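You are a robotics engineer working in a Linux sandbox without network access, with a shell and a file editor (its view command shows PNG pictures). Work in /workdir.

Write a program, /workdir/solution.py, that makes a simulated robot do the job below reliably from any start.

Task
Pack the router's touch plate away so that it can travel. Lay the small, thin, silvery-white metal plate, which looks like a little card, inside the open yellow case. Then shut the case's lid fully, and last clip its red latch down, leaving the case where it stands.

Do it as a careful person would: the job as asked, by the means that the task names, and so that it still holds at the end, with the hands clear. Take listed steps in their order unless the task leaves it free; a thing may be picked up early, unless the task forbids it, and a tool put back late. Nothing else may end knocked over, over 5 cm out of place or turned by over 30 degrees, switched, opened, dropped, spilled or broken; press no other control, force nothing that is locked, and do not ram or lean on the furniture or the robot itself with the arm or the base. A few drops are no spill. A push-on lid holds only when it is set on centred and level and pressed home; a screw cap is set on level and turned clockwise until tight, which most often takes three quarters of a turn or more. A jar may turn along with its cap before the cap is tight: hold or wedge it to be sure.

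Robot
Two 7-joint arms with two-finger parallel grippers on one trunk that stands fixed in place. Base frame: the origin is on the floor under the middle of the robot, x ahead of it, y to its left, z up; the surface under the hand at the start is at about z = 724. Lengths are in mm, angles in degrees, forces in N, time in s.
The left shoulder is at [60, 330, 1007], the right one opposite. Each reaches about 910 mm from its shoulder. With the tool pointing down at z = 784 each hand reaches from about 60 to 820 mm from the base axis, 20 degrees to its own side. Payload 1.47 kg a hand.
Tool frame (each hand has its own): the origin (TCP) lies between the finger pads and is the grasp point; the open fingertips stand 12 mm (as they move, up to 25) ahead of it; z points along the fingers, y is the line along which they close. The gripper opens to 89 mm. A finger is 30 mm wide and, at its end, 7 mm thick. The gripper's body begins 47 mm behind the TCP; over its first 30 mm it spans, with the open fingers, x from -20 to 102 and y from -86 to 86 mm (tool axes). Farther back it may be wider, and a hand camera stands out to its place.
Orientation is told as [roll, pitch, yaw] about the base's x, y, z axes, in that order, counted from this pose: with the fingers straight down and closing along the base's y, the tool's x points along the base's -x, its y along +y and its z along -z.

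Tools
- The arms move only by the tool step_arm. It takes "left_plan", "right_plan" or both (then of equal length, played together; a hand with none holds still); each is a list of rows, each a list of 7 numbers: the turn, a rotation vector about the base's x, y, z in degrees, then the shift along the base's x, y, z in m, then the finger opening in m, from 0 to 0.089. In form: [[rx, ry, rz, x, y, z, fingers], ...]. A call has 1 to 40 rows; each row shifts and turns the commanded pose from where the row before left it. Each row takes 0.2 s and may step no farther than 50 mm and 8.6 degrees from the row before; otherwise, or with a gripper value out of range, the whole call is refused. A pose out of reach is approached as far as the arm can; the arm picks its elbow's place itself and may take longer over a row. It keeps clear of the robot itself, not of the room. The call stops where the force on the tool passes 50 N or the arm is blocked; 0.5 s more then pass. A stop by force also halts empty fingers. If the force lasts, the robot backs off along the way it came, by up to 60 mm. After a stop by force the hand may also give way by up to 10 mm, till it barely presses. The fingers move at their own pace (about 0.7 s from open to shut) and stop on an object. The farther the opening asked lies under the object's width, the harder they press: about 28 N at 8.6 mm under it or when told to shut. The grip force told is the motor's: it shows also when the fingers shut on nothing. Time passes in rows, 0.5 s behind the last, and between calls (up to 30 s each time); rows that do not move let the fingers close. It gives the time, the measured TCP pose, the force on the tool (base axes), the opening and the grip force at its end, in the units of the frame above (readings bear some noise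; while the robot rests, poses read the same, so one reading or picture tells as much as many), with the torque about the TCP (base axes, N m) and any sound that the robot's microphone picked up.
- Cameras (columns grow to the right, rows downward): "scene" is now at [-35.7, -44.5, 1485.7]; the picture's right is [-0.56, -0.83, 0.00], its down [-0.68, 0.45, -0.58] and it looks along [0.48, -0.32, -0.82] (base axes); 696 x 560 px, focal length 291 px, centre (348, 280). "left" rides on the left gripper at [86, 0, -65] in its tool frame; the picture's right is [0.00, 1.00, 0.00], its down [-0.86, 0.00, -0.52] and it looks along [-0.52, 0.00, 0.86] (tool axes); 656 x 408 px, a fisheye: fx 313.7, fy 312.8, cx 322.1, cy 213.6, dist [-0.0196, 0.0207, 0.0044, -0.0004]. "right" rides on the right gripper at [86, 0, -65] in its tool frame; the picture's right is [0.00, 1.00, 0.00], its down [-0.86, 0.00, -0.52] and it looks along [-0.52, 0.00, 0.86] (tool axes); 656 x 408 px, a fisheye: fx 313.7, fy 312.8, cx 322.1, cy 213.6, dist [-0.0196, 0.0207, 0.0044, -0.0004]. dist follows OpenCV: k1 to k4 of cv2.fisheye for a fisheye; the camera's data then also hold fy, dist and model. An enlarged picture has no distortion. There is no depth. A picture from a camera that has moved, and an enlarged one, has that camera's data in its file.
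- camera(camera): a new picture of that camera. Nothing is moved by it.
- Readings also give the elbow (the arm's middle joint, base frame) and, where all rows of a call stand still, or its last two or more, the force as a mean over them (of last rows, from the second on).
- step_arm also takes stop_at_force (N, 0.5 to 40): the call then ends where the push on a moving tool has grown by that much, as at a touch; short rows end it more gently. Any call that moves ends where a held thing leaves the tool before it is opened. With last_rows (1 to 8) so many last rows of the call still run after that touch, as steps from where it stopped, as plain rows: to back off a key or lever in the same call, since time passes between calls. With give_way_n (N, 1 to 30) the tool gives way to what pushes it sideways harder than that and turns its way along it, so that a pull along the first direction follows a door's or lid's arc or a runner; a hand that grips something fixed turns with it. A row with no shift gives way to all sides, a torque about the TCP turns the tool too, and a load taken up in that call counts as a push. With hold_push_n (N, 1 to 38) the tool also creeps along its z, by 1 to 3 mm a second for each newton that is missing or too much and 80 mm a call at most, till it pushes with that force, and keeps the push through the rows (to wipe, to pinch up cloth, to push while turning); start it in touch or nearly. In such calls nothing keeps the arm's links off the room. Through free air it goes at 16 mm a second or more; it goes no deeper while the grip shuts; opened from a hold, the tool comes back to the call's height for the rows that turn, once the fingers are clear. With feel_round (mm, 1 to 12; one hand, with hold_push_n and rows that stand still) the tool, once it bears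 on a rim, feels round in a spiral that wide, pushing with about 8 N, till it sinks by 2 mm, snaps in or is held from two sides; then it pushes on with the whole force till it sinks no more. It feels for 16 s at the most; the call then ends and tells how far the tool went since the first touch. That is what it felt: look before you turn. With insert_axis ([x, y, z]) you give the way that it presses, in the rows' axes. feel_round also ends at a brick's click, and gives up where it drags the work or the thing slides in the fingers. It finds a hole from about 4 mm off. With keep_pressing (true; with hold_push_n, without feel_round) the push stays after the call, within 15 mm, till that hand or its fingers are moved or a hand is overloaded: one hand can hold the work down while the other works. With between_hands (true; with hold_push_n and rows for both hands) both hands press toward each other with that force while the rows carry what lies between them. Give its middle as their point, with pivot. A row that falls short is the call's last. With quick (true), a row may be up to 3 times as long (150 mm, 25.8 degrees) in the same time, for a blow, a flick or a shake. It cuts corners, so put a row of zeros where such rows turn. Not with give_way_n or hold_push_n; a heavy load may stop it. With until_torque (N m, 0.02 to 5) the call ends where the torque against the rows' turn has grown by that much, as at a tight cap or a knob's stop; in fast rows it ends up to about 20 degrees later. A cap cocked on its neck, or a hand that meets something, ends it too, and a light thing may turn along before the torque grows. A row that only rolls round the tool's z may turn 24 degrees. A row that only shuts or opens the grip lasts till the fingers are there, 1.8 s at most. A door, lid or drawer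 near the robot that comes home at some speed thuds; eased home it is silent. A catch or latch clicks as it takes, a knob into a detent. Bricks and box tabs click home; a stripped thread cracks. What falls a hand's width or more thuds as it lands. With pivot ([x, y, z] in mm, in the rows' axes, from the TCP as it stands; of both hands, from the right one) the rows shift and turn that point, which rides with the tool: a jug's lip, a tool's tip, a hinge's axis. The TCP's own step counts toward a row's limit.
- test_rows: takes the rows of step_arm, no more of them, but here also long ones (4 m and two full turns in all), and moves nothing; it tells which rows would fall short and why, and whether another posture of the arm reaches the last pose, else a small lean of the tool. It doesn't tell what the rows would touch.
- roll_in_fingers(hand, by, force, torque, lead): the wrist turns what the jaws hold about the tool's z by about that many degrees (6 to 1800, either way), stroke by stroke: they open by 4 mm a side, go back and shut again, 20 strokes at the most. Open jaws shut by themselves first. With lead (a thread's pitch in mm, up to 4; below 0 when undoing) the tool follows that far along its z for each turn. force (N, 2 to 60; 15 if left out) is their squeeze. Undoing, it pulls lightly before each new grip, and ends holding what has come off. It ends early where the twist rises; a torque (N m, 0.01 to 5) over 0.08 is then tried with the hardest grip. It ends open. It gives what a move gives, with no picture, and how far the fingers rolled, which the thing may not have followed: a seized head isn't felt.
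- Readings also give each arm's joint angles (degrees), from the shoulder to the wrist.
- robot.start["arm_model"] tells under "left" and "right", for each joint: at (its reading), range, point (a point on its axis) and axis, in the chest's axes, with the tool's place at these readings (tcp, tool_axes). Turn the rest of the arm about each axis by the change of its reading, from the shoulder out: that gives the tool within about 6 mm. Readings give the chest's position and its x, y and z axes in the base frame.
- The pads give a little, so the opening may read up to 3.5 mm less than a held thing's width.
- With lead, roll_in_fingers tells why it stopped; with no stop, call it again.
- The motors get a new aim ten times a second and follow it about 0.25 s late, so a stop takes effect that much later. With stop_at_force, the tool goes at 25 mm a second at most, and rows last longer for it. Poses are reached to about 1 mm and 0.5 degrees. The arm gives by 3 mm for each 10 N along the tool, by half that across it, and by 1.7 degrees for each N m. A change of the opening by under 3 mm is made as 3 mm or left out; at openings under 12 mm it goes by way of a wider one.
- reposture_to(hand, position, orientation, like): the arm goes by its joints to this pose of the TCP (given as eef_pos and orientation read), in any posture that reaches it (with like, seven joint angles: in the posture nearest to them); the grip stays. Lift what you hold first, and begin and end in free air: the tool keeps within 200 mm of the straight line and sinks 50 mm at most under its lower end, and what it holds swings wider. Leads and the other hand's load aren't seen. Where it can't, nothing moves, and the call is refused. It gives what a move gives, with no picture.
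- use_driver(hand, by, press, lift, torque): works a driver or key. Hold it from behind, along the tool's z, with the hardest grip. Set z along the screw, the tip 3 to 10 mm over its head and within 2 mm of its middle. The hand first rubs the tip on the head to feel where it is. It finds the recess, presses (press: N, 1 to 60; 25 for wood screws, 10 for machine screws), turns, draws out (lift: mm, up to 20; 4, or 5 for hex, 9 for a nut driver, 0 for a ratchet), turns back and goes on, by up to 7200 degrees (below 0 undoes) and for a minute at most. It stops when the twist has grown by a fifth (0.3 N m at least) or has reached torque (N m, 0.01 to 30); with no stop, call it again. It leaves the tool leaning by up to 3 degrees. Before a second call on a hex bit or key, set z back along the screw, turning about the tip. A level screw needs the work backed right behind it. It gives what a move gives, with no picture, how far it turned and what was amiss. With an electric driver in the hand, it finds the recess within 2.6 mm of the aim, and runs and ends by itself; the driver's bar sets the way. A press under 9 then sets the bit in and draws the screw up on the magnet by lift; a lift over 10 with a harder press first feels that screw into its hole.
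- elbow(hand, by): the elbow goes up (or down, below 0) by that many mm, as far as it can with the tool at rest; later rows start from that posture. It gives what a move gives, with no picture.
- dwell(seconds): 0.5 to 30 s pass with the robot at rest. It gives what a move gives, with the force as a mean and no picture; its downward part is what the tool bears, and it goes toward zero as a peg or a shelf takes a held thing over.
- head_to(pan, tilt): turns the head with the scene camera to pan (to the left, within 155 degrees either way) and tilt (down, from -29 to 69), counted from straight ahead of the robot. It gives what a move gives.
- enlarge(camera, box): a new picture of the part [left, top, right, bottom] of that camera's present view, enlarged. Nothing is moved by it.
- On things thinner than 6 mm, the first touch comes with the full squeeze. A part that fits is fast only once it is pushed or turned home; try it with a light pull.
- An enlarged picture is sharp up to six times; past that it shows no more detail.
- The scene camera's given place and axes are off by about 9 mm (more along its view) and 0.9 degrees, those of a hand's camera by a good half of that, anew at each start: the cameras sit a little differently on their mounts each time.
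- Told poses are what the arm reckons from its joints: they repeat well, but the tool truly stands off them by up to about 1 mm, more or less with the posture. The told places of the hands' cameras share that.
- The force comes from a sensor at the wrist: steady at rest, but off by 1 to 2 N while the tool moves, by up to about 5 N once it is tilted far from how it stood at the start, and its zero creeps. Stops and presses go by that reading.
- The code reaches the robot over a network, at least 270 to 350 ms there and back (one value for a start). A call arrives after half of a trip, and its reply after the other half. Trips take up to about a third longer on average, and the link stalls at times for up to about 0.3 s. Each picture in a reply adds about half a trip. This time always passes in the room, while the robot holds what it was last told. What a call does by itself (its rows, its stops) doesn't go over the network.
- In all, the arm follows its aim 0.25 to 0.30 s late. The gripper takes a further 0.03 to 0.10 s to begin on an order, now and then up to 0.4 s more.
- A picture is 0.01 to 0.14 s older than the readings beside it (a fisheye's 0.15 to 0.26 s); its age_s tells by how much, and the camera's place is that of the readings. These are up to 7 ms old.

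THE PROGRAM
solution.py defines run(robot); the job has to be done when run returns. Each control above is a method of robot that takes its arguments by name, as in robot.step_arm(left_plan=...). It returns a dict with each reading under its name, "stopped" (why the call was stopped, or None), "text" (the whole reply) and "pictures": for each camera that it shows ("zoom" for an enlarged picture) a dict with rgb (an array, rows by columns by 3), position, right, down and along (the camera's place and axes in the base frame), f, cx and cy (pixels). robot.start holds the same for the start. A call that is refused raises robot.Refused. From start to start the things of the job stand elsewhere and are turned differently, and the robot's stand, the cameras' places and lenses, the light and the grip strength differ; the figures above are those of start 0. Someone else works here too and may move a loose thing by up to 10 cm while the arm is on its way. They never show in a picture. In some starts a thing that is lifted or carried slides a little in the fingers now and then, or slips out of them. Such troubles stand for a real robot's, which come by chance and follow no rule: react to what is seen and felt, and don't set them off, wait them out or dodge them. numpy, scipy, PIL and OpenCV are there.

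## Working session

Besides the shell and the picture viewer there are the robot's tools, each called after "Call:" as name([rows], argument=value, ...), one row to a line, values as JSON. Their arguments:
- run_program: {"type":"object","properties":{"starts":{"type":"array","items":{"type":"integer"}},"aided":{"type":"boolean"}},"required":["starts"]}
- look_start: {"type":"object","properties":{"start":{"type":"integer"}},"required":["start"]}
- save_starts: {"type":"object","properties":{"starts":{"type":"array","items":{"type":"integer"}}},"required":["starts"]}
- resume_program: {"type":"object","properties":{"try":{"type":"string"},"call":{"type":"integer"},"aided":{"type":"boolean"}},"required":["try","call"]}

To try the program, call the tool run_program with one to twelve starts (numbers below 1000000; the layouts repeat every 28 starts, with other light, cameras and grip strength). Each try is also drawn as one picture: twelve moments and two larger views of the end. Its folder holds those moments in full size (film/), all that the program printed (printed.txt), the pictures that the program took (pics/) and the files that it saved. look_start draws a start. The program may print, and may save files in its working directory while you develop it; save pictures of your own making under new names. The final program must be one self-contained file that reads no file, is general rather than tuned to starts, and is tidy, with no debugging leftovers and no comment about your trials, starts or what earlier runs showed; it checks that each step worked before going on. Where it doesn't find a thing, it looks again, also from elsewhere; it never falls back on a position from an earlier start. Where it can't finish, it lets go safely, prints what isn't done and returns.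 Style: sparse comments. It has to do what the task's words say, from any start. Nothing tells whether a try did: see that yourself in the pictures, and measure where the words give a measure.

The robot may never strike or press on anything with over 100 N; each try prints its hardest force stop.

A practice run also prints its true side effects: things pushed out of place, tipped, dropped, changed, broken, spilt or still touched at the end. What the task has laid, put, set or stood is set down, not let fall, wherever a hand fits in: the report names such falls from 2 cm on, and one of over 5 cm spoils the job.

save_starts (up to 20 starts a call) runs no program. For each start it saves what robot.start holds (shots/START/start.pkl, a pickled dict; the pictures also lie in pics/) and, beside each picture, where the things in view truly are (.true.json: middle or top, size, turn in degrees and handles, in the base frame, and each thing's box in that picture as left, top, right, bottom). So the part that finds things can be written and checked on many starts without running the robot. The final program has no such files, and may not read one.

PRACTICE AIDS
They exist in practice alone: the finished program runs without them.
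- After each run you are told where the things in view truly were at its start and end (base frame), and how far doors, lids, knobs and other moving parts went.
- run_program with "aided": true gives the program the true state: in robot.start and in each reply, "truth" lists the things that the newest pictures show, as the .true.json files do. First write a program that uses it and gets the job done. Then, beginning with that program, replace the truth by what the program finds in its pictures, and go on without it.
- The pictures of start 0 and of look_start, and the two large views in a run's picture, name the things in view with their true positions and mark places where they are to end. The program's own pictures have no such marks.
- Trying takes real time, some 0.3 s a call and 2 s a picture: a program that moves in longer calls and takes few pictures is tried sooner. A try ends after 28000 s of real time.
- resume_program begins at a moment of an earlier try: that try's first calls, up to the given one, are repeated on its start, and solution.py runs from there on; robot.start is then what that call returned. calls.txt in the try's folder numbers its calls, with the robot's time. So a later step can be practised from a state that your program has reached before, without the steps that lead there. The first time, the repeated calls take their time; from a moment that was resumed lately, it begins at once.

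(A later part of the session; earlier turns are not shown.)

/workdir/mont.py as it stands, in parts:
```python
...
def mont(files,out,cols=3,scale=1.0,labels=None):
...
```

Call:
run_program(starts=[2002,2003,2004,2005,2006,2007,2008,2009,2010,2011,2012,2013])

```text
start 2002: the program ran to its end; ended at 332 s after 128 calls; force stops 0; side effects: none; picture: runs/033_start2002/film.png
truly, at the start (base frame, mm): aluminium touch plate middle [408.0, 85.0, 725.0], turned -179.0 degrees; yellow case top [554.0, -179.0, 728.0], turned -86.0 degrees; tool case lid middle [545.0, -51.0, 853.0], turned to 105.0 degrees (shut 0.0, open 105.0); red case latch middle [544.0, -44.0, 956.0], turned to 80.0 degrees (shut 0.0, open 80.0); control box plug middle [650.0, 50.0, 774.0], turned 180.0 degrees; stick battery middle [615.0, 165.0, 770.0], turned -90.0 degrees; orange-ringed surfacing router bit middle [545.0, 160.0, 755.0], turned 180.0 degrees; green-ringed dovetail router bit middle [545.0, 190.0, 757.0], turned 180.0 degrees; blue-ringed ball router bit middle [545.0, 220.0, 760.0], turned 180.0 degrees; yellow-ringed vee router bit middle [545.0, 250.0, 759.0], turned 180.0 degrees; router plug middle [736.0, 50.0, 774.0], turned 180.0 degrees; beech bit block middle [545.0, 220.0, 739.0], turned 180.0 degrees; red-ringed straight router bit middle [545.0, 280.0, 761.0], turned 180.0 degrees; control box cord middle [626.0, 206.0, 740.0]
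truly, at the end (base frame, mm): tool case lid middle [554.0, -182.0, 820.0], turned to -0.0 degrees (shut 0.0, open 105.0); red case latch middle [561.0, -265.0, 778.0], turned to -0.0 degrees (shut 0.0, open 80.0); blast gate middle [497.0, -710.0, 1152.0], slid to 0.0 (shut 0.0, open 68.0); extractor switch middle [338.0, -595.0, 665.0], slid to -0.0 (shut 0.0, open 30.0)
truly, parts that move: tool case lid turns from 0 (shut) to 105 (open) degrees: 105 at the start, -0 to 105 on the way, -0 at the end; red case latch turns from 0 (shut) to 80 (open) degrees: 80 at the start, -0 to 80 on the way, -0 at the end; blast gate slides from 0 (shut) to 68 (open) mm: 0 at the start, 0 to 0 on the way, 0 at the end; extractor switch slides from 0 (shut) to 30 (open) mm: -0 at the start, -0 to -0 on the way, -0 at the end; program dial turns from 0 (shut) to 180 (open) degrees: 0 at the start, 0 to 0 on the way, 0 at the end; pliers handle turns from -14 (shut) to 8 (open) degrees: 0 at the start, 0 to 0 on the way, 0 at the end
stow_plate: the plate is not where it was seen
Done: plate in the case, lid shut, latch clipped.

start 2003: the program ran to its end; ended at 268 s after 110 calls; force stops 0; side effects: none; picture: runs/033_start2003/film.png
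truly, at the start (base frame, mm): aluminium touch plate middle [358.0, 38.0, 725.0], turned 144.0 degrees; yellow case top [374.0, -167.0, 728.0], turned -33.0 degrees; tool case lid middle [267.0, -97.0, 853.0], turned to 105.0 degrees (shut 0.0, open 105.0); red case latch middle [261.0, -93.0, 956.0], turned to 80.0 degrees (shut 0.0, open 80.0)
truly, at the end (base frame, mm): tool case lid middle [377.0, -166.0, 820.0], turned to -0.0 degrees (shut 0.0, open 105.0); Z minus button middle [520.0, 450.0, 782.0], slid to -0.0 (shut 0.0, open 3.0); Probe button middle [520.0, 408.0, 782.0], slid to -0.0 (shut 0.0, open 3.0); Reset button middle [520.0, 372.0, 782.0], slid to -0.0 (shut 0.0, open 3.0); extractor switch middle [288.0, -645.0, 665.0], slid to -0.0 (shut 0.0, open 30.0); Park button middle [548.0, 408.0, 782.0], slid to -0.0 (shut 0.0, open 3.0)
truly, parts that move: tool case lid turns from 0 (shut) to 105 (open) degrees: 105 at the start, -0 to 105 on the way, -0 at the end; red case latch turns from 0 (shut) to 80 (open) degrees: 80 at the start, 0 to 80 on the way, 0 at the end; Y minus button slides from 0 (shut) to 3 (open) mm: -0 at the start, -0 to -0 on the way, -0 at the end; Z minus button slides from 0 (shut) to 3 (open) mm: -0 at the start, -0 to -0 on the way, -0 at the end; Probe button slides from 0 (shut) to 3 (open) mm: -0 at the start, -0 to -0 on the way, -0 at the end; Reset button slides from 0 (shut) to 3 (open) mm: -0 at the start, -0 to -0 on the way, -0 at the end; X plus button slides from 0 (shut) to 3 (open) mm: -0 at the start, -0 to -0 on the way, -0 at the end; X minus button slides from 0 (shut) to 3 (open) mm: -0 at the start, -0 to -0 on the way, -0 at the end
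Done: plate in the case, lid shut, latch clipped.

start 2004: the program ran to its end; ended at 279 s after 119 calls; force stops 0; side effects: none; picture: runs/033_start2004/film.png
truly, at the start (base frame, mm): aluminium touch plate middle [423.0, -46.0, 725.0], turned 15.0 degrees; yellow case top [562.0, -254.0, 728.0], turned 72.0 degrees; tool case lid middle [522.0, -376.0, 853.0], turned to 105.0 degrees (shut 0.0, open 105.0); red case latch middle [520.0, -383.0, 956.0], turned to 80.0 degrees (shut 0.0, open 80.0)
truly, at the end (base frame, mm): tool case lid middle [560.0, -253.0, 820.0], turned to -0.0 degrees (shut 0.0, open 105.0); red case latch middle [586.0, -174.0, 778.0], turned to -0.0 degrees (shut 0.0, open 80.0); blast gate middle [447.0, -760.0, 1152.0], slid to 0.0 (shut 0.0, open 68.0); Y minus button middle [520.0, 515.0, 782.0], slid to -0.0 (shut 0.0, open 3.0); Z minus button middle [520.0, 450.0, 782.0], slid to -0.0 (shut 0.0, open 3.0); Probe button middle [520.0, 408.0, 782.0], slid to -0.0 (shut 0.0, open 3.0); Reset button middle [520.0, 372.0, 782.0], slid to -0.0 (shut 0.0, open 3.0); X plus button middle [548.0, 486.0, 782.0], slid to -0.0 (shut 0.0, open 3.0); extractor switch middle [288.0, -645.0, 665.0], slid to -0.0 (shut 0.0, open 30.0); X minus button middle [548.0, 544.0, 782.0], slid to -0.0 (shut 0.0, open 3.0); Park button middle [548.0, 408.0, 782.0], slid to -0.0 (shut 0.0, open 3.0)
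truly, parts that move: tool case lid turns from 0 (shut) to 105 (open) degrees: 105 at the start, -0 to 105 on the way, -0 at the end; red case latch turns from 0 (shut) to 80 (open) degrees: 80 at the start, -0 to 80 on the way, -0 at the end; Y minus button slides from 0 (shut) to 3 (open) mm: -0 at the start, -0 to -0 on the way, -0 at the end; Z minus button slides from 0 (shut) to 3 (open) mm: -0 at the start, -0 to -0 on the way, -0 at the end; Probe button slides from 0 (shut) to 3 (open) mm: -0 at the start, -0 to -0 on the way, -0 at the end; Reset button slides from 0 (shut) to 3 (open) mm: -0 at the start, -0 to -0 on the way, -0 at the end; X plus button slides from 0 (shut) to 3 (open) mm: -0 at the start, -0 to -0 on the way, -0 at the end; X minus button slides from 0 (shut) to 3 (open) mm: -0 at the start, -0 to -0 on the way, -0 at the end
Done: plate in the case, lid shut, latch clipped.

start 2005: the program ran to its end; ended at 263 s after 110 calls; force stops 0; side effects: none; picture: runs/033_start2005/film.png
truly, at the start (base frame, mm): aluminium touch plate middle [331.0, 208.0, 725.0], turned 34.0 degrees; yellow case top [309.0, -43.0, 728.0], turned 45.0 degrees; tool case lid middle [219.0, -134.0, 853.0], turned to 105.0 degrees (shut 0.0, open 105.0); red case latch middle [214.0, -139.0, 956.0], turned to 80.0 degrees (shut 0.0, open 80.0)
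truly, at the end (base frame, mm): tool case lid middle [314.0, -37.0, 820.0], turned to -0.0 degrees (shut 0.0, open 105.0); red case latch middle [367.0, 26.0, 778.0], turned to 0.0 degrees (shut 0.0, open 80.0); blast gate middle [447.0, -660.0, 1152.0], slid to 0.0 (shut 0.0, open 68.0); extractor switch middle [288.0, -545.0, 665.0], slid to -0.0 (shut 0.0, open 30.0); Reset button middle [520.0, 472.0, 782.0], slid to -0.0 (shut 0.0, open 3.0); Probe button middle [520.0, 508.0, 782.0], slid to -0.0 (shut 0.0, open 3.0); Z minus button middle [520.0, 550.0, 782.0], slid to -0.0 (shut 0.0, open 3.0); program dial middle [536.0, 424.0, 788.0], turned to 0.0 degrees (shut 0.0, open 180.0); Y minus button middle [520.0, 615.0, 782.0], slid to -0.0 (shut 0.0, open 3.0); Hold button middle [548.0, 472.0, 782.0], slid to -0.0 (shut 0.0, open 3.0); Park button middle [548.0, 508.0, 782.0], slid to -0.0 (shut 0.0, open 3.0)
truly, parts that move: tool case lid turns from 0 (shut) to 105 (open) degrees: 105 at the start, -0 to 105 on the way, -0 at the end; red case latch turns from 0 (shut) to 80 (open) degrees: 80 at the start, 0 to 80 on the way, 0 at the end; Reset button slides from 0 (shut) to 3 (open) mm: -0 at the start, -0 to -0 on the way, -0 at the end; Probe button slides from 0 (shut) to 3 (open) mm: -0 at the start, -0 to -0 on the way, -0 at the end; Z minus button slides from 0 (shut) to 3 (open) mm: -0 at the start, -0 to -0 on the way, -0 at the end; program dial turns from 0 (shut) to 180 (open) degrees: 0 at the start, 0 to 0 on the way, 0 at the end; Y minus button slides from 0 (shut) to 3 (open) mm: -0 at the start, -0 to -0 on the way, -0 at the end; Hold button slides from 0 (shut) to 3 (open) mm: -0 at the start, -0 to -0 on the way, -0 at the end
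Done: plate in the case, lid shut, latch clipped.

start 2006: the program ran to its end; ended at 253 s after 109 calls; force stops 0; side effects: none; picture: runs/033_start2006/film.png
truly, at the start (base frame, mm): aluminium touch plate middle [325.0, 227.0, 725.0], turned -136.0 degrees; yellow case top [304.0, -13.0, 728.0], turned 74.0 degrees; tool case lid middle [269.0, -136.0, 853.0], turned to 105.0 degrees (shut 0.0, open 105.0); red case latch middle [267.0, -143.0, 956.0], turned to 80.0 degrees (shut 0.0, open 80.0)
truly, at the end (base frame, mm): tool case lid middle [307.0, -13.0, 820.0], turned to -0.0 degrees (shut 0.0, open 105.0); red case latch middle [326.0, 68.0, 778.0], turned to -0.0 degrees (shut 0.0, open 80.0); extractor switch middle [288.0, -545.0, 665.0], slid to -0.0 (shut 0.0, open 30.0); Reset button middle [520.0, 472.0, 782.0], slid to -0.0 (shut 0.0, open 3.0); Probe button middle [520.0, 508.0, 782.0], slid to -0.0 (shut 0.0, open 3.0); Z minus button middle [520.0, 550.0, 782.0], slid to -0.0 (shut 0.0, open 3.0); program dial middle [536.0, 424.0, 788.0], turned to 0.0 degrees (shut 0.0, open 180.0); Y minus button middle [520.0, 615.0, 782.0], slid to -0.0 (shut 0.0, open 3.0); Hold button middle [548.0, 472.0, 782.0], slid to -0.0 (shut 0.0, open 3.0); Park button middle [548.0, 508.0, 782.0], slid to -0.0 (shut 0.0, open 3.0)
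truly, parts that move: tool case lid turns from 0 (shut) to 105 (open) degrees: 105 at the start, -0 to 105 on the way, -0 at the end; red case latch turns from 0 (shut) to 80 (open) degrees: 80 at the start, -0 to 80 on the way, -0 at the end; Reset button slides from 0 (shut) to 3 (open) mm: -0 at the start, -0 to -0 on the way, -0 at the end; Probe button slides from 0 (shut) to 3 (open) mm: -0 at the start, -0 to -0 on the way, -0 at the end; Z minus button slides from 0 (shut) to 3 (open) mm: -0 at the start, -0 to -0 on the way, -0 at the end; program dial turns from 0 (shut) to 180 (open) degrees: 0 at the start, 0 to 0 on the way, 0 at the end; Y minus button slides from 0 (shut) to 3 (open) mm: -0 at the start, -0 to -0 on the way, -0 at the end; Hold button slides from 0 (shut) to 3 (open) mm: -0 at the start, -0 to -0 on the way, -0 at the end
Done: plate in the case, lid shut, latch clipped.

start 2007: the program ran to its end; ended at 266 s after 110 calls; force stops 0; side effects: none; picture: runs/033_start2007/film.png
truly, at the start (base frame, mm): aluminium touch plate middle [307.0, 72.0, 725.0], turned -5.0 degrees; yellow case top [510.0, -210.0, 728.0], turned -70.0 degrees; tool case lid middle [466.0, -90.0, 853.0], turned to 105.0 degrees (shut 0.0, open 105.0); red case latch middle [463.0, -83.0, 956.0], turned to 80.0 degrees (shut 0.0, open 80.0); orange-ringed surfacing router bit middle [495.0, 160.0, 755.0], turned 180.0 degrees; green-ringed dovetail router bit middle [495.0, 190.0, 757.0], turned 180.0 degrees
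truly, at the end (base frame, mm): tool case lid middle [513.0, -212.0, 820.0], turned to -0.0 degrees (shut 0.0, open 105.0); red case latch middle [541.0, -289.0, 778.0], turned to -0.0 degrees (shut 0.0, open 80.0); Z minus button middle [520.0, 500.0, 782.0], slid to -0.0 (shut 0.0, open 3.0); Probe button middle [520.0, 458.0, 782.0], slid to -0.0 (shut 0.0, open 3.0); Reset button middle [520.0, 422.0, 782.0], slid to -0.0 (shut 0.0, open 3.0); Y minus button middle [520.0, 565.0, 782.0], slid to -0.0 (shut 0.0, open 3.0); extractor switch middle [288.0, -595.0, 665.0], slid to -0.0 (shut 0.0, open 30.0); Park button middle [548.0, 458.0, 782.0], slid to -0.0 (shut 0.0, open 3.0); program dial middle [536.0, 374.0, 788.0], turned to 0.0 degrees (shut 0.0, open 180.0); X plus button middle [548.0, 536.0, 782.0], slid to -0.0 (shut 0.0, open 3.0); Hold button middle [548.0, 422.0, 782.0], slid to -0.0 (shut 0.0, open 3.0)
truly, parts that move: tool case lid turns from 0 (shut) to 105 (open) degrees: 105 at the start, -0 to 105 on the way, -0 at the end; red case latch turns from 0 (shut) to 80 (open) degrees: 80 at the start, 0 to 80 on the way, -0 at the end; Z minus button slides from 0 (shut) to 3 (open) mm: -0 at the start, -0 to -0 on the way, -0 at the end; Probe button slides from 0 (shut) to 3 (open) mm: -0 at the start, -0 to -0 on the way, -0 at the end; Reset button slides from 0 (shut) to 3 (open) mm: -0 at the start, -0 to -0 on the way, -0 at the end; Y minus button slides from 0 (shut) to 3 (open) mm: -0 at the start, -0 to -0 on the way, -0 at the end; Park button slides from 0 (shut) to 3 (open) mm: -0 at the start, -0 to -0 on the way, -0 at the end; program dial turns from 0 (shut) to 180 (open) degrees: 0 at the start, 0 to 0 on the way, 0 at the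 end
Done: plate in the case, lid shut, latch clipped.

start 2008: the program ran to its end; ended at 265 s after 111 calls; force stops 0; side effects: none; picture: runs/033_start2008/film.png
truly, at the start (base frame, mm): aluminium touch plate middle [292.0, -186.0, 725.0], turned 73.0 degrees; yellow case top [528.0, -84.0, 728.0], turned 110.0 degrees; tool case lid middle [571.0, -205.0, 853.0], turned to 105.0 degrees (shut 0.0, open 105.0); red case latch middle [574.0, -212.0, 956.0], turned to 80.0 degrees (shut 0.0, open 80.0); orange-ringed surfacing router bit middle [495.0, 210.0, 755.0], turned 180.0 degrees; control box plug middle [600.0, 100.0, 774.0], turned 180.0 degrees; green-ringed dovetail router bit middle [495.0, 240.0, 757.0], turned 180.0 degrees; stick battery middle [565.0, 215.0, 770.0], turned -90.0 degrees; blue-ringed ball router bit middle [495.0, 270.0, 760.0], turned 180.0 degrees; yellow tool case middle [527.0, -81.0, 755.0], turned 110.0 degrees; yellow-ringed vee router bit middle [495.0, 300.0, 759.0], turned 180.0 degrees
truly, at the end (base frame, mm): tool case lid middle [532.0, -89.0, 820.0], turned to -0.0 degrees (shut 0.0, open 105.0); red case latch middle [503.0, -11.0, 778.0], turned to -0.0 degrees (shut 0.0, open 80.0); blast gate middle [447.0, -660.0, 1152.0], slid to 0.0 (shut 0.0, open 68.0); extractor switch middle [288.0, -545.0, 665.0], slid to -0.0 (shut 0.0, open 30.0); Reset button middle [520.0, 472.0, 782.0], slid to -0.0 (shut 0.0, open 3.0); Probe button middle [520.0, 508.0, 782.0], slid to -0.0 (shut 0.0, open 3.0); program dial middle [536.0, 424.0, 788.0], turned to 0.0 degrees (shut 0.0, open 180.0); Hold button middle [548.0, 472.0, 782.0], slid to -0.0 (shut 0.0, open 3.0); Park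 button middle [548.0, 508.0, 782.0], slid to -0.0 (shut 0.0, open 3.0); red-ringed straight router bit middle [495.0, 330.0, 761.0], turned 180.0 degrees
truly, parts that move: tool case lid turns from 0 (shut) to 105 (open) degrees: 105 at the start, -0 to 105 on the way, -0 at the end; red case latch turns from 0 (shut) to 80 (open) degrees: 80 at the start, -0 to 80 on the way, -0 at the end; Reset button slides from 0 (shut) to 3 (open) mm: -0 at the start, -0 to -0 on the way, -0 at the end; Probe button slides from 0 (shut) to 3 (open) mm: -0 at the start, -0 to -0 on the way, -0 at the end; Z minus button slides from 0 (shut) to 3 (open) mm: -0 at the start, -0 to -0 on the way, -0 at the end; program dial turns from 0 (shut) to 180 (open) degrees: 0 at the start, 0 to 0 on the way, 0 at the end; Y minus button slides from 0 (shut) to 3 (open) mm: -0 at the start, -0 to -0 on the way, -0 at the end; Hold button slides from 0 (shut) to 3 (open) mm: -0 at the start, -0 to -0 on the way, -0 at the end
Done: plate in the case, lid shut, latch clipped.

start 2009: the program ran to its end; ended at 272 s after 112 calls; force stops 0; side effects: none; picture: runs/033_start2009/film.png
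truly, at the start (base frame, mm): aluminium touch plate middle [390.0, 217.0, 725.0], turned 138.0 degrees; yellow case top [468.0, -24.0, 728.0], turned -27.0 degrees; tool case lid middle [354.0, 35.0, 853.0], turned to 105.0 degrees (shut 0.0, open 105.0); red case latch middle [348.0, 38.0, 956.0], turned to 80.0 degrees (shut 0.0, open 80.0); orange-ringed surfacing router bit middle [495.0, 210.0, 755.0], turned 180.0 degrees; green-ringed dovetail router bit middle [495.0, 240.0, 757.0], turned 180.0 degrees; yellow-ringed vee router bit middle [495.0, 300.0, 759.0], turned 180.0 degrees; blue-ringed ball router bit middle [495.0, 270.0, 760.0], turned 180.0 degrees; stick battery middle [565.0, 215.0, 770.0], turned -90.0 degrees
truly, at the end (base frame, mm): tool case lid middle [471.0, -24.0, 820.0], turned to -0.0 degrees (shut 0.0, open 105.0); extractor switch middle [288.0, -545.0, 665.0], slid to -0.0 (shut 0.0, open 30.0); Reset button middle [520.0, 472.0, 782.0], slid to -0.0 (shut 0.0, open 3.0); Probe button middle [520.0, 508.0, 782.0], slid to -0.0 (shut 0.0, open 3.0); Z minus button middle [520.0, 550.0, 782.0], slid to -0.0 (shut 0.0, open 3.0); program dial middle [536.0, 424.0, 788.0], turned to 0.0 degrees (shut 0.0, open 180.0); Y minus button middle [520.0, 615.0, 782.0], slid to -0.0 (shut 0.0, open 3.0); Hold button middle [548.0, 472.0, 782.0], slid to -0.0 (shut 0.0, open 3.0); Park button middle [548.0, 508.0, 782.0], slid to -0.0 (shut 0.0, open 3.0)
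truly, parts that move: tool case lid turns from 0 (shut) to 105 (open) degrees: 105 at the start, -0 to 105 on the way, -0 at the end; red case latch turns from 0 (shut) to 80 (open) degrees: 80 at the start, -0 to 80 on the way, -0 at the end; Reset button slides from 0 (shut) to 3 (open) mm: -0 at the start, -0 to -0 on the way, -0 at the end; Probe button slides from 0 (shut) to 3 (open) mm: -0 at the start, -0 to -0 on the way, -0 at the end; Z minus button slides from 0 (shut) to 3 (open) mm: -0 at the start, -0 to -0 on the way, -0 at the end; program dial turns from 0 (shut) to 180 (open) degrees: 0 at the start, 0 to 0 on the way, 0 at the end; Y minus button slides from 0 (shut) to 3 (open) mm: -0 at the start, -0 to -0 on the way, -0 at the end; Hold button slides from 0 (shut) to 3 (open) mm: -0 at the start, -0 to -0 on the way, -0 at the end
Done: plate in the case, lid shut, latch clipped.

start 2010: the program ran to its end; ended at 399 s after 159 calls; force stops 0; side effects: none; picture: runs/033_start2010/film.png
truly, at the start (base frame, mm): aluminium touch plate middle [341.0, 260.0, 725.0], turned -67.0 degrees; yellow case top [300.0, 128.0, 728.0], turned 166.0 degrees; tool case lid middle [425.0, 97.0, 853.0], turned to 105.0 degrees (shut 0.0, open 105.0); red case latch middle [431.0, 96.0, 956.0], turned to 80.0 degrees (shut 0.0, open 80.0); Reset button middle [520.0, 422.0, 782.0], slid to -0.0 (shut 0.0, open 3.0); program dial middle [536.0, 374.0, 788.0], turned to 0.0 degrees (shut 0.0, open 180.0); Probe button middle [520.0, 458.0, 782.0], slid to -0.0 (shut 0.0, open 3.0); Z minus button middle [520.0, 500.0, 782.0], slid to -0.0 (shut 0.0, open 3.0); Hold button middle [548.0, 422.0, 782.0], slid to -0.0 (shut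 0.0, open 3.0); Park button middle [548.0, 458.0, 782.0], slid to -0.0 (shut 0.0, open 3.0); Start button middle [575.0, 422.0, 782.0], slid to -0.0 (shut 0.0, open 3.0); Home button middle [575.0, 458.0, 782.0], slid to -0.0 (shut 0.0, open 3.0); Y minus button middle [520.0, 565.0, 782.0], slid to -0.0 (shut 0.0, open 3.0); X plus button middle [548.0, 536.0, 782.0], slid to -0.0 (shut 0.0, open 3.0); emergency stop middle [616.0, 375.0, 800.0], slid to 0.0 (shut 0.0, open 8.0); red-ringed straight router bit middle [495.0, 280.0, 761.0], turned 180.0 degrees
truly, at the end (base frame, mm): tool case lid middle [300.0, 132.0, 820.0], turned to -0.0 degrees (shut 0.0, open 105.0); red case latch middle [220.0, 156.0, 778.0], turned to 0.0 degrees (shut 0.0, open 80.0); Z minus button middle [520.0, 500.0, 782.0], slid to -0.0 (shut 0.0, open 3.0); Probe button middle [520.0, 458.0, 782.0], slid to -0.0 (shut 0.0, open 3.0); Reset button middle [520.0, 422.0, 782.0], slid to -0.0 (shut 0.0, open 3.0); Y minus button middle [520.0, 565.0, 782.0], slid to -0.0 (shut 0.0, open 3.0); extractor switch middle [288.0, -595.0, 665.0], slid to -0.0 (shut 0.0, open 30.0); Park button middle [548.0, 458.0, 782.0], slid to -0.0 (shut 0.0, open 3.0); program dial middle [536.0, 374.0, 788.0], turned to 0.0 degrees (shut 0.0, open 180.0); X plus button middle [548.0, 536.0, 782.0], slid to -0.0 (shut 0.0, open 3.0); Hold button middle [548.0, 422.0, 782.0], slid to -0.0 (shut 0.0, open 3.0); pencil middle [388.0, -266.0, 728.0], turned 180.0 degrees
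truly, parts that move: tool case lid turns from 0 (shut) to 105 (open) degrees: 105 at the start, -0 to 105 on the way, -0 at the end; red case latch turns from 0 (shut) to 80 (open) degrees: 80 at the start, 0 to 80 on the way, 0 at the end; Reset button slides from 0 (shut) to 3 (open) mm: -0 at the start, -0 to -0 on the way, -0 at the end; program dial turns from 0 (shut) to 180 (open) degrees: 0 at the start, 0 to 0 on the way, 0 at the end; Probe button slides from 0 (shut) to 3 (open) mm: -0 at the start, -0 to -0 on the way, -0 at the end; Z minus button slides from 0 (shut) to 3 (open) mm: -0 at the start, -0 to -0 on the way, -0 at the end; Hold button slides from 0 (shut) to 3 (open) mm: -0 at the start, -0 to -0 on the way, -0 at the end; Park button slides from 0 (shut) to 3 (open) mm: -0 at the start, -0 to -0 on the way, -0 at the end
stow_plate: the plate is not where it was seen
stow_plate: what was held has slipped from the fingers
Done: plate in the case, lid shut, latch clipped.

start 2011: the program ran to its end; ended at 423 s after 164 calls; force stops 0; side effects: none; picture: runs/033_start2011/film.png
truly, at the start (base frame, mm): aluminium touch plate middle [342.0, 47.0, 725.0], turned -88.0 degrees; yellow case top [592.0, -70.0, 728.0], turned -75.0 degrees; tool case lid middle [558.0, 54.0, 853.0], turned to 105.0 degrees (shut 0.0, open 105.0); red case latch middle [557.0, 60.0, 956.0], turned to 80.0 degrees (shut 0.0, open 80.0); blast gate middle [497.0, -460.0, 1152.0], slid to 0.0 (shut 0.0, open 68.0); pencil middle [560.0, -189.0, 728.0], turned 180.0 degrees
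truly, at the end (base frame, mm): tool case lid middle [592.0, -76.0, 820.0], turned to -0.0 degrees (shut 0.0, open 105.0); red case latch middle [616.0, -156.0, 778.0], turned to -0.0 degrees (shut 0.0, open 80.0); blast gate middle [497.0, -460.0, 1152.0], slid to 0.0 (shut 0.0, open 68.0); yellow-ringed vee router bit middle [545.0, 500.0, 759.0], turned 180.0 degrees; extractor switch middle [338.0, -345.0, 665.0], slid to -0.0 (shut 0.0, open 30.0)
truly, parts that move: tool case lid turns from 0 (shut) to 105 (open) degrees: 105 at the start, -0 to 105 on the way, -0 at the end; red case latch turns from 0 (shut) to 80 (open) degrees: 80 at the start, -0 to 80 on the way, -0 at the end; blast gate slides from 0 (shut) to 68 (open) mm: 0 at the start, 0 to 0 on the way, 0 at the end; extractor switch slides from 0 (shut) to 30 (open) mm: -0 at the start, -0 to -0 on the way, -0 at the end; pliers handle turns from -14 (shut) to 8 (open) degrees: 0 at the start, 0 to 0 on the way, 0 at the end
stow_plate: the fingers missed the plate
stow_plate: what was held has slipped from the fingers
Done: plate in the case, lid shut, latch clipped.

start 2012: the program ran to its end; ended at 353 s after 134 calls; force stops 0; side effects: none; picture: runs/033_start2012/film.png
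truly, at the start (base frame, mm): aluminium touch plate middle [242.0, 3.0, 725.0], turned 56.0 degrees; yellow case top [586.0, -133.0, 728.0], turned 108.0 degrees; tool case lid middle [626.0, -255.0, 853.0], turned to 105.0 degrees (shut 0.0, open 105.0); red case latch middle [629.0, -261.0, 956.0], turned to 80.0 degrees (shut 0.0, open 80.0); orange-ringed surfacing router bit middle [495.0, 160.0, 755.0], turned 180.0 degrees; control box plug middle [600.0, 50.0, 774.0], turned -180.0 degrees; green-ringed dovetail router bit middle [495.0, 190.0, 757.0], turned 180.0 degrees; stick battery middle [565.0, 165.0, 770.0], turned -90.0 degrees; blue-ringed ball router bit middle [495.0, 220.0, 760.0], turned 180.0 degrees
truly, at the end (base frame, mm): tool case lid middle [587.0, -132.0, 820.0], turned to -0.0 degrees (shut 0.0, open 105.0); red case latch middle [561.0, -53.0, 778.0], turned to -0.0 degrees (shut 0.0, open 80.0); Z minus button middle [520.0, 500.0, 782.0], slid to -0.0 (shut 0.0, open 3.0); Probe button middle [520.0, 458.0, 782.0], slid to -0.0 (shut 0.0, open 3.0); Reset button middle [520.0, 422.0, 782.0], slid to -0.0 (shut 0.0, open 3.0); Y minus button middle [520.0, 565.0, 782.0], slid to -0.0 (shut 0.0, open 3.0); extractor switch middle [288.0, -595.0, 665.0], slid to -0.0 (shut 0.0, open 30.0); Park button middle [548.0, 458.0, 782.0], slid to -0.0 (shut 0.0, open 3.0); program dial middle [536.0, 374.0, 788.0], turned to 0.0 degrees (shut 0.0, open 180.0); X plus button middle [548.0, 536.0, 782.0], slid to -0.0 (shut 0.0, open 3.0); Hold button middle [548.0, 422.0, 782.0], slid to -0.0 (shut 0.0, open 3.0)
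truly, parts that move: tool case lid turns from 0 (shut) to 105 (open) degrees: 105 at the start, -0 to 105 on the way, -0 at the end; red case latch turns from 0 (shut) to 80 (open) degrees: 80 at the start, -0 to 80 on the way, -0 at the end; Z minus button slides from 0 (shut) to 3 (open) mm: -0 at the start, -0 to -0 on the way, -0 at the end; Probe button slides from 0 (shut) to 3 (open) mm: -0 at the start, -0 to -0 on the way, -0 at the end; Reset button slides from 0 (shut) to 3 (open) mm: -0 at the start, -0 to -0 on the way, -0 at the end; Y minus button slides from 0 (shut) to 3 (open) mm: -0 at the start, -0 to -0 on the way, -0 at the end; Park button slides from 0 (shut) to 3 (open) mm: -0 at the start, -0 to -0 on the way, -0 at the end; program dial turns from 0 (shut) to 180 (open) degrees: 0 at the start, 0 to 0 on the way, 0 at the end
stow_plate: the fingers missed the plate
Done: plate in the case, lid shut, latch clipped.

start 2013: the program ran to its end; ended at 272 s after 109 calls; force stops 0; side effects: none; picture: runs/033_start2013/film.png
truly, at the start (base frame, mm): aluminium touch plate middle [291.0, 210.0, 725.0], turned -77.0 degrees; yellow case top [372.0, -149.0, 728.0], turned 25.0 degrees; tool case lid middle [255.0, -202.0, 853.0], turned to 105.0 degrees (shut 0.0, open 105.0); red case latch middle [249.0, -205.0, 956.0], turned to 80.0 degrees (shut 0.0, open 80.0); orange-ringed surfacing router bit middle [495.0, 160.0, 755.0], turned 180.0 degrees; yellow tool case middle [375.0, -148.0, 755.0], turned 25.0 degrees; green-ringed dovetail router bit middle [495.0, 190.0, 757.0], turned 180.0 degrees
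truly, at the end (base frame, mm): tool case lid middle [373.0, -145.0, 820.0], turned to -0.0 degrees (shut 0.0, open 105.0); red case latch middle [450.0, -114.0, 778.0], turned to -0.0 degrees (shut 0.0, open 80.0); Z minus button middle [520.0, 500.0, 782.0], slid to -0.0 (shut 0.0, open 3.0); Probe button middle [520.0, 458.0, 782.0], slid to -0.0 (shut 0.0, open 3.0); Reset button middle [520.0, 422.0, 782.0], slid to -0.0 (shut 0.0, open 3.0); Y minus button middle [520.0, 565.0, 782.0], slid to -0.0 (shut 0.0, open 3.0); extractor switch middle [288.0, -595.0, 665.0], slid to -0.0 (shut 0.0, open 30.0); Park button middle [548.0, 458.0, 782.0], slid to -0.0 (shut 0.0, open 3.0); program dial middle [536.0, 374.0, 788.0], turned to 0.0 degrees (shut 0.0, open 180.0); X plus button middle [548.0, 536.0, 782.0], slid to -0.0 (shut 0.0, open 3.0); Hold button middle [548.0, 422.0, 782.0], slid to -0.0 (shut 0.0, open 3.0)
truly, parts that move: tool case lid turns from 0 (shut) to 105 (open) degrees: 105 at the start, -0 to 105 on the way, -0 at the end; red case latch turns from 0 (shut) to 80 (open) degrees: 80 at the start, -0 to 80 on the way, -0 at the end; Z minus button slides from 0 (shut) to 3 (open) mm: -0 at the start, -0 to -0 on the way, -0 at the end; Probe button slides from 0 (shut) to 3 (open) mm: -0 at the start, -0 to -0 on the way, -0 at the end; Reset button slides from 0 (shut) to 3 (open) mm: -0 at the start, -0 to -0 on the way, -0 at the end; Y minus button slides from 0 (shut) to 3 (open) mm: -0 at the start, -0 to -0 on the way, -0 at the end; Park button slides from 0 (shut) to 3 (open) mm: -0 at the start, -0 to -0 on the way, -0 at the end; program dial turns from 0 (shut) to 180 (open) degrees: 0 at the start, 0 to 0 on the way, 0 at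 the end
Done: plate in the case, lid shut, latch clipped.
```

```bash
cd /workdir; cat > dev/t_check.py <<'E'
import sys,glob,json,cv2,numpy as np
sys.path.insert(0,'/workdir'); from mont import mont
ims=[];lab=[]
for d in sorted(glob.glob(f'runs/{sys.argv[1]}_*')):
    best=None
    for f in sorted(glob.glob(d+'/pics/*.json'),key=lambda f:int(f.split('/')[-1].split('_')[0])):
        if 'scene' in f: continue
        p=json.load(open(f))
        if 926<p['position'][2]<936 and abs(p['along'][2]+0.86)<0.02: best=f
    ims.append(cv2.imread(best[:-5]+'.png')[20:400,100:560]); lab.append(d.split('start')[1]+' '+best.split('/')[-1][:-5])
mont(ims,'tmp/a.png',4,0.7,lab)
E
python3 dev/t_check.py 033
```

```text
(no output)
```

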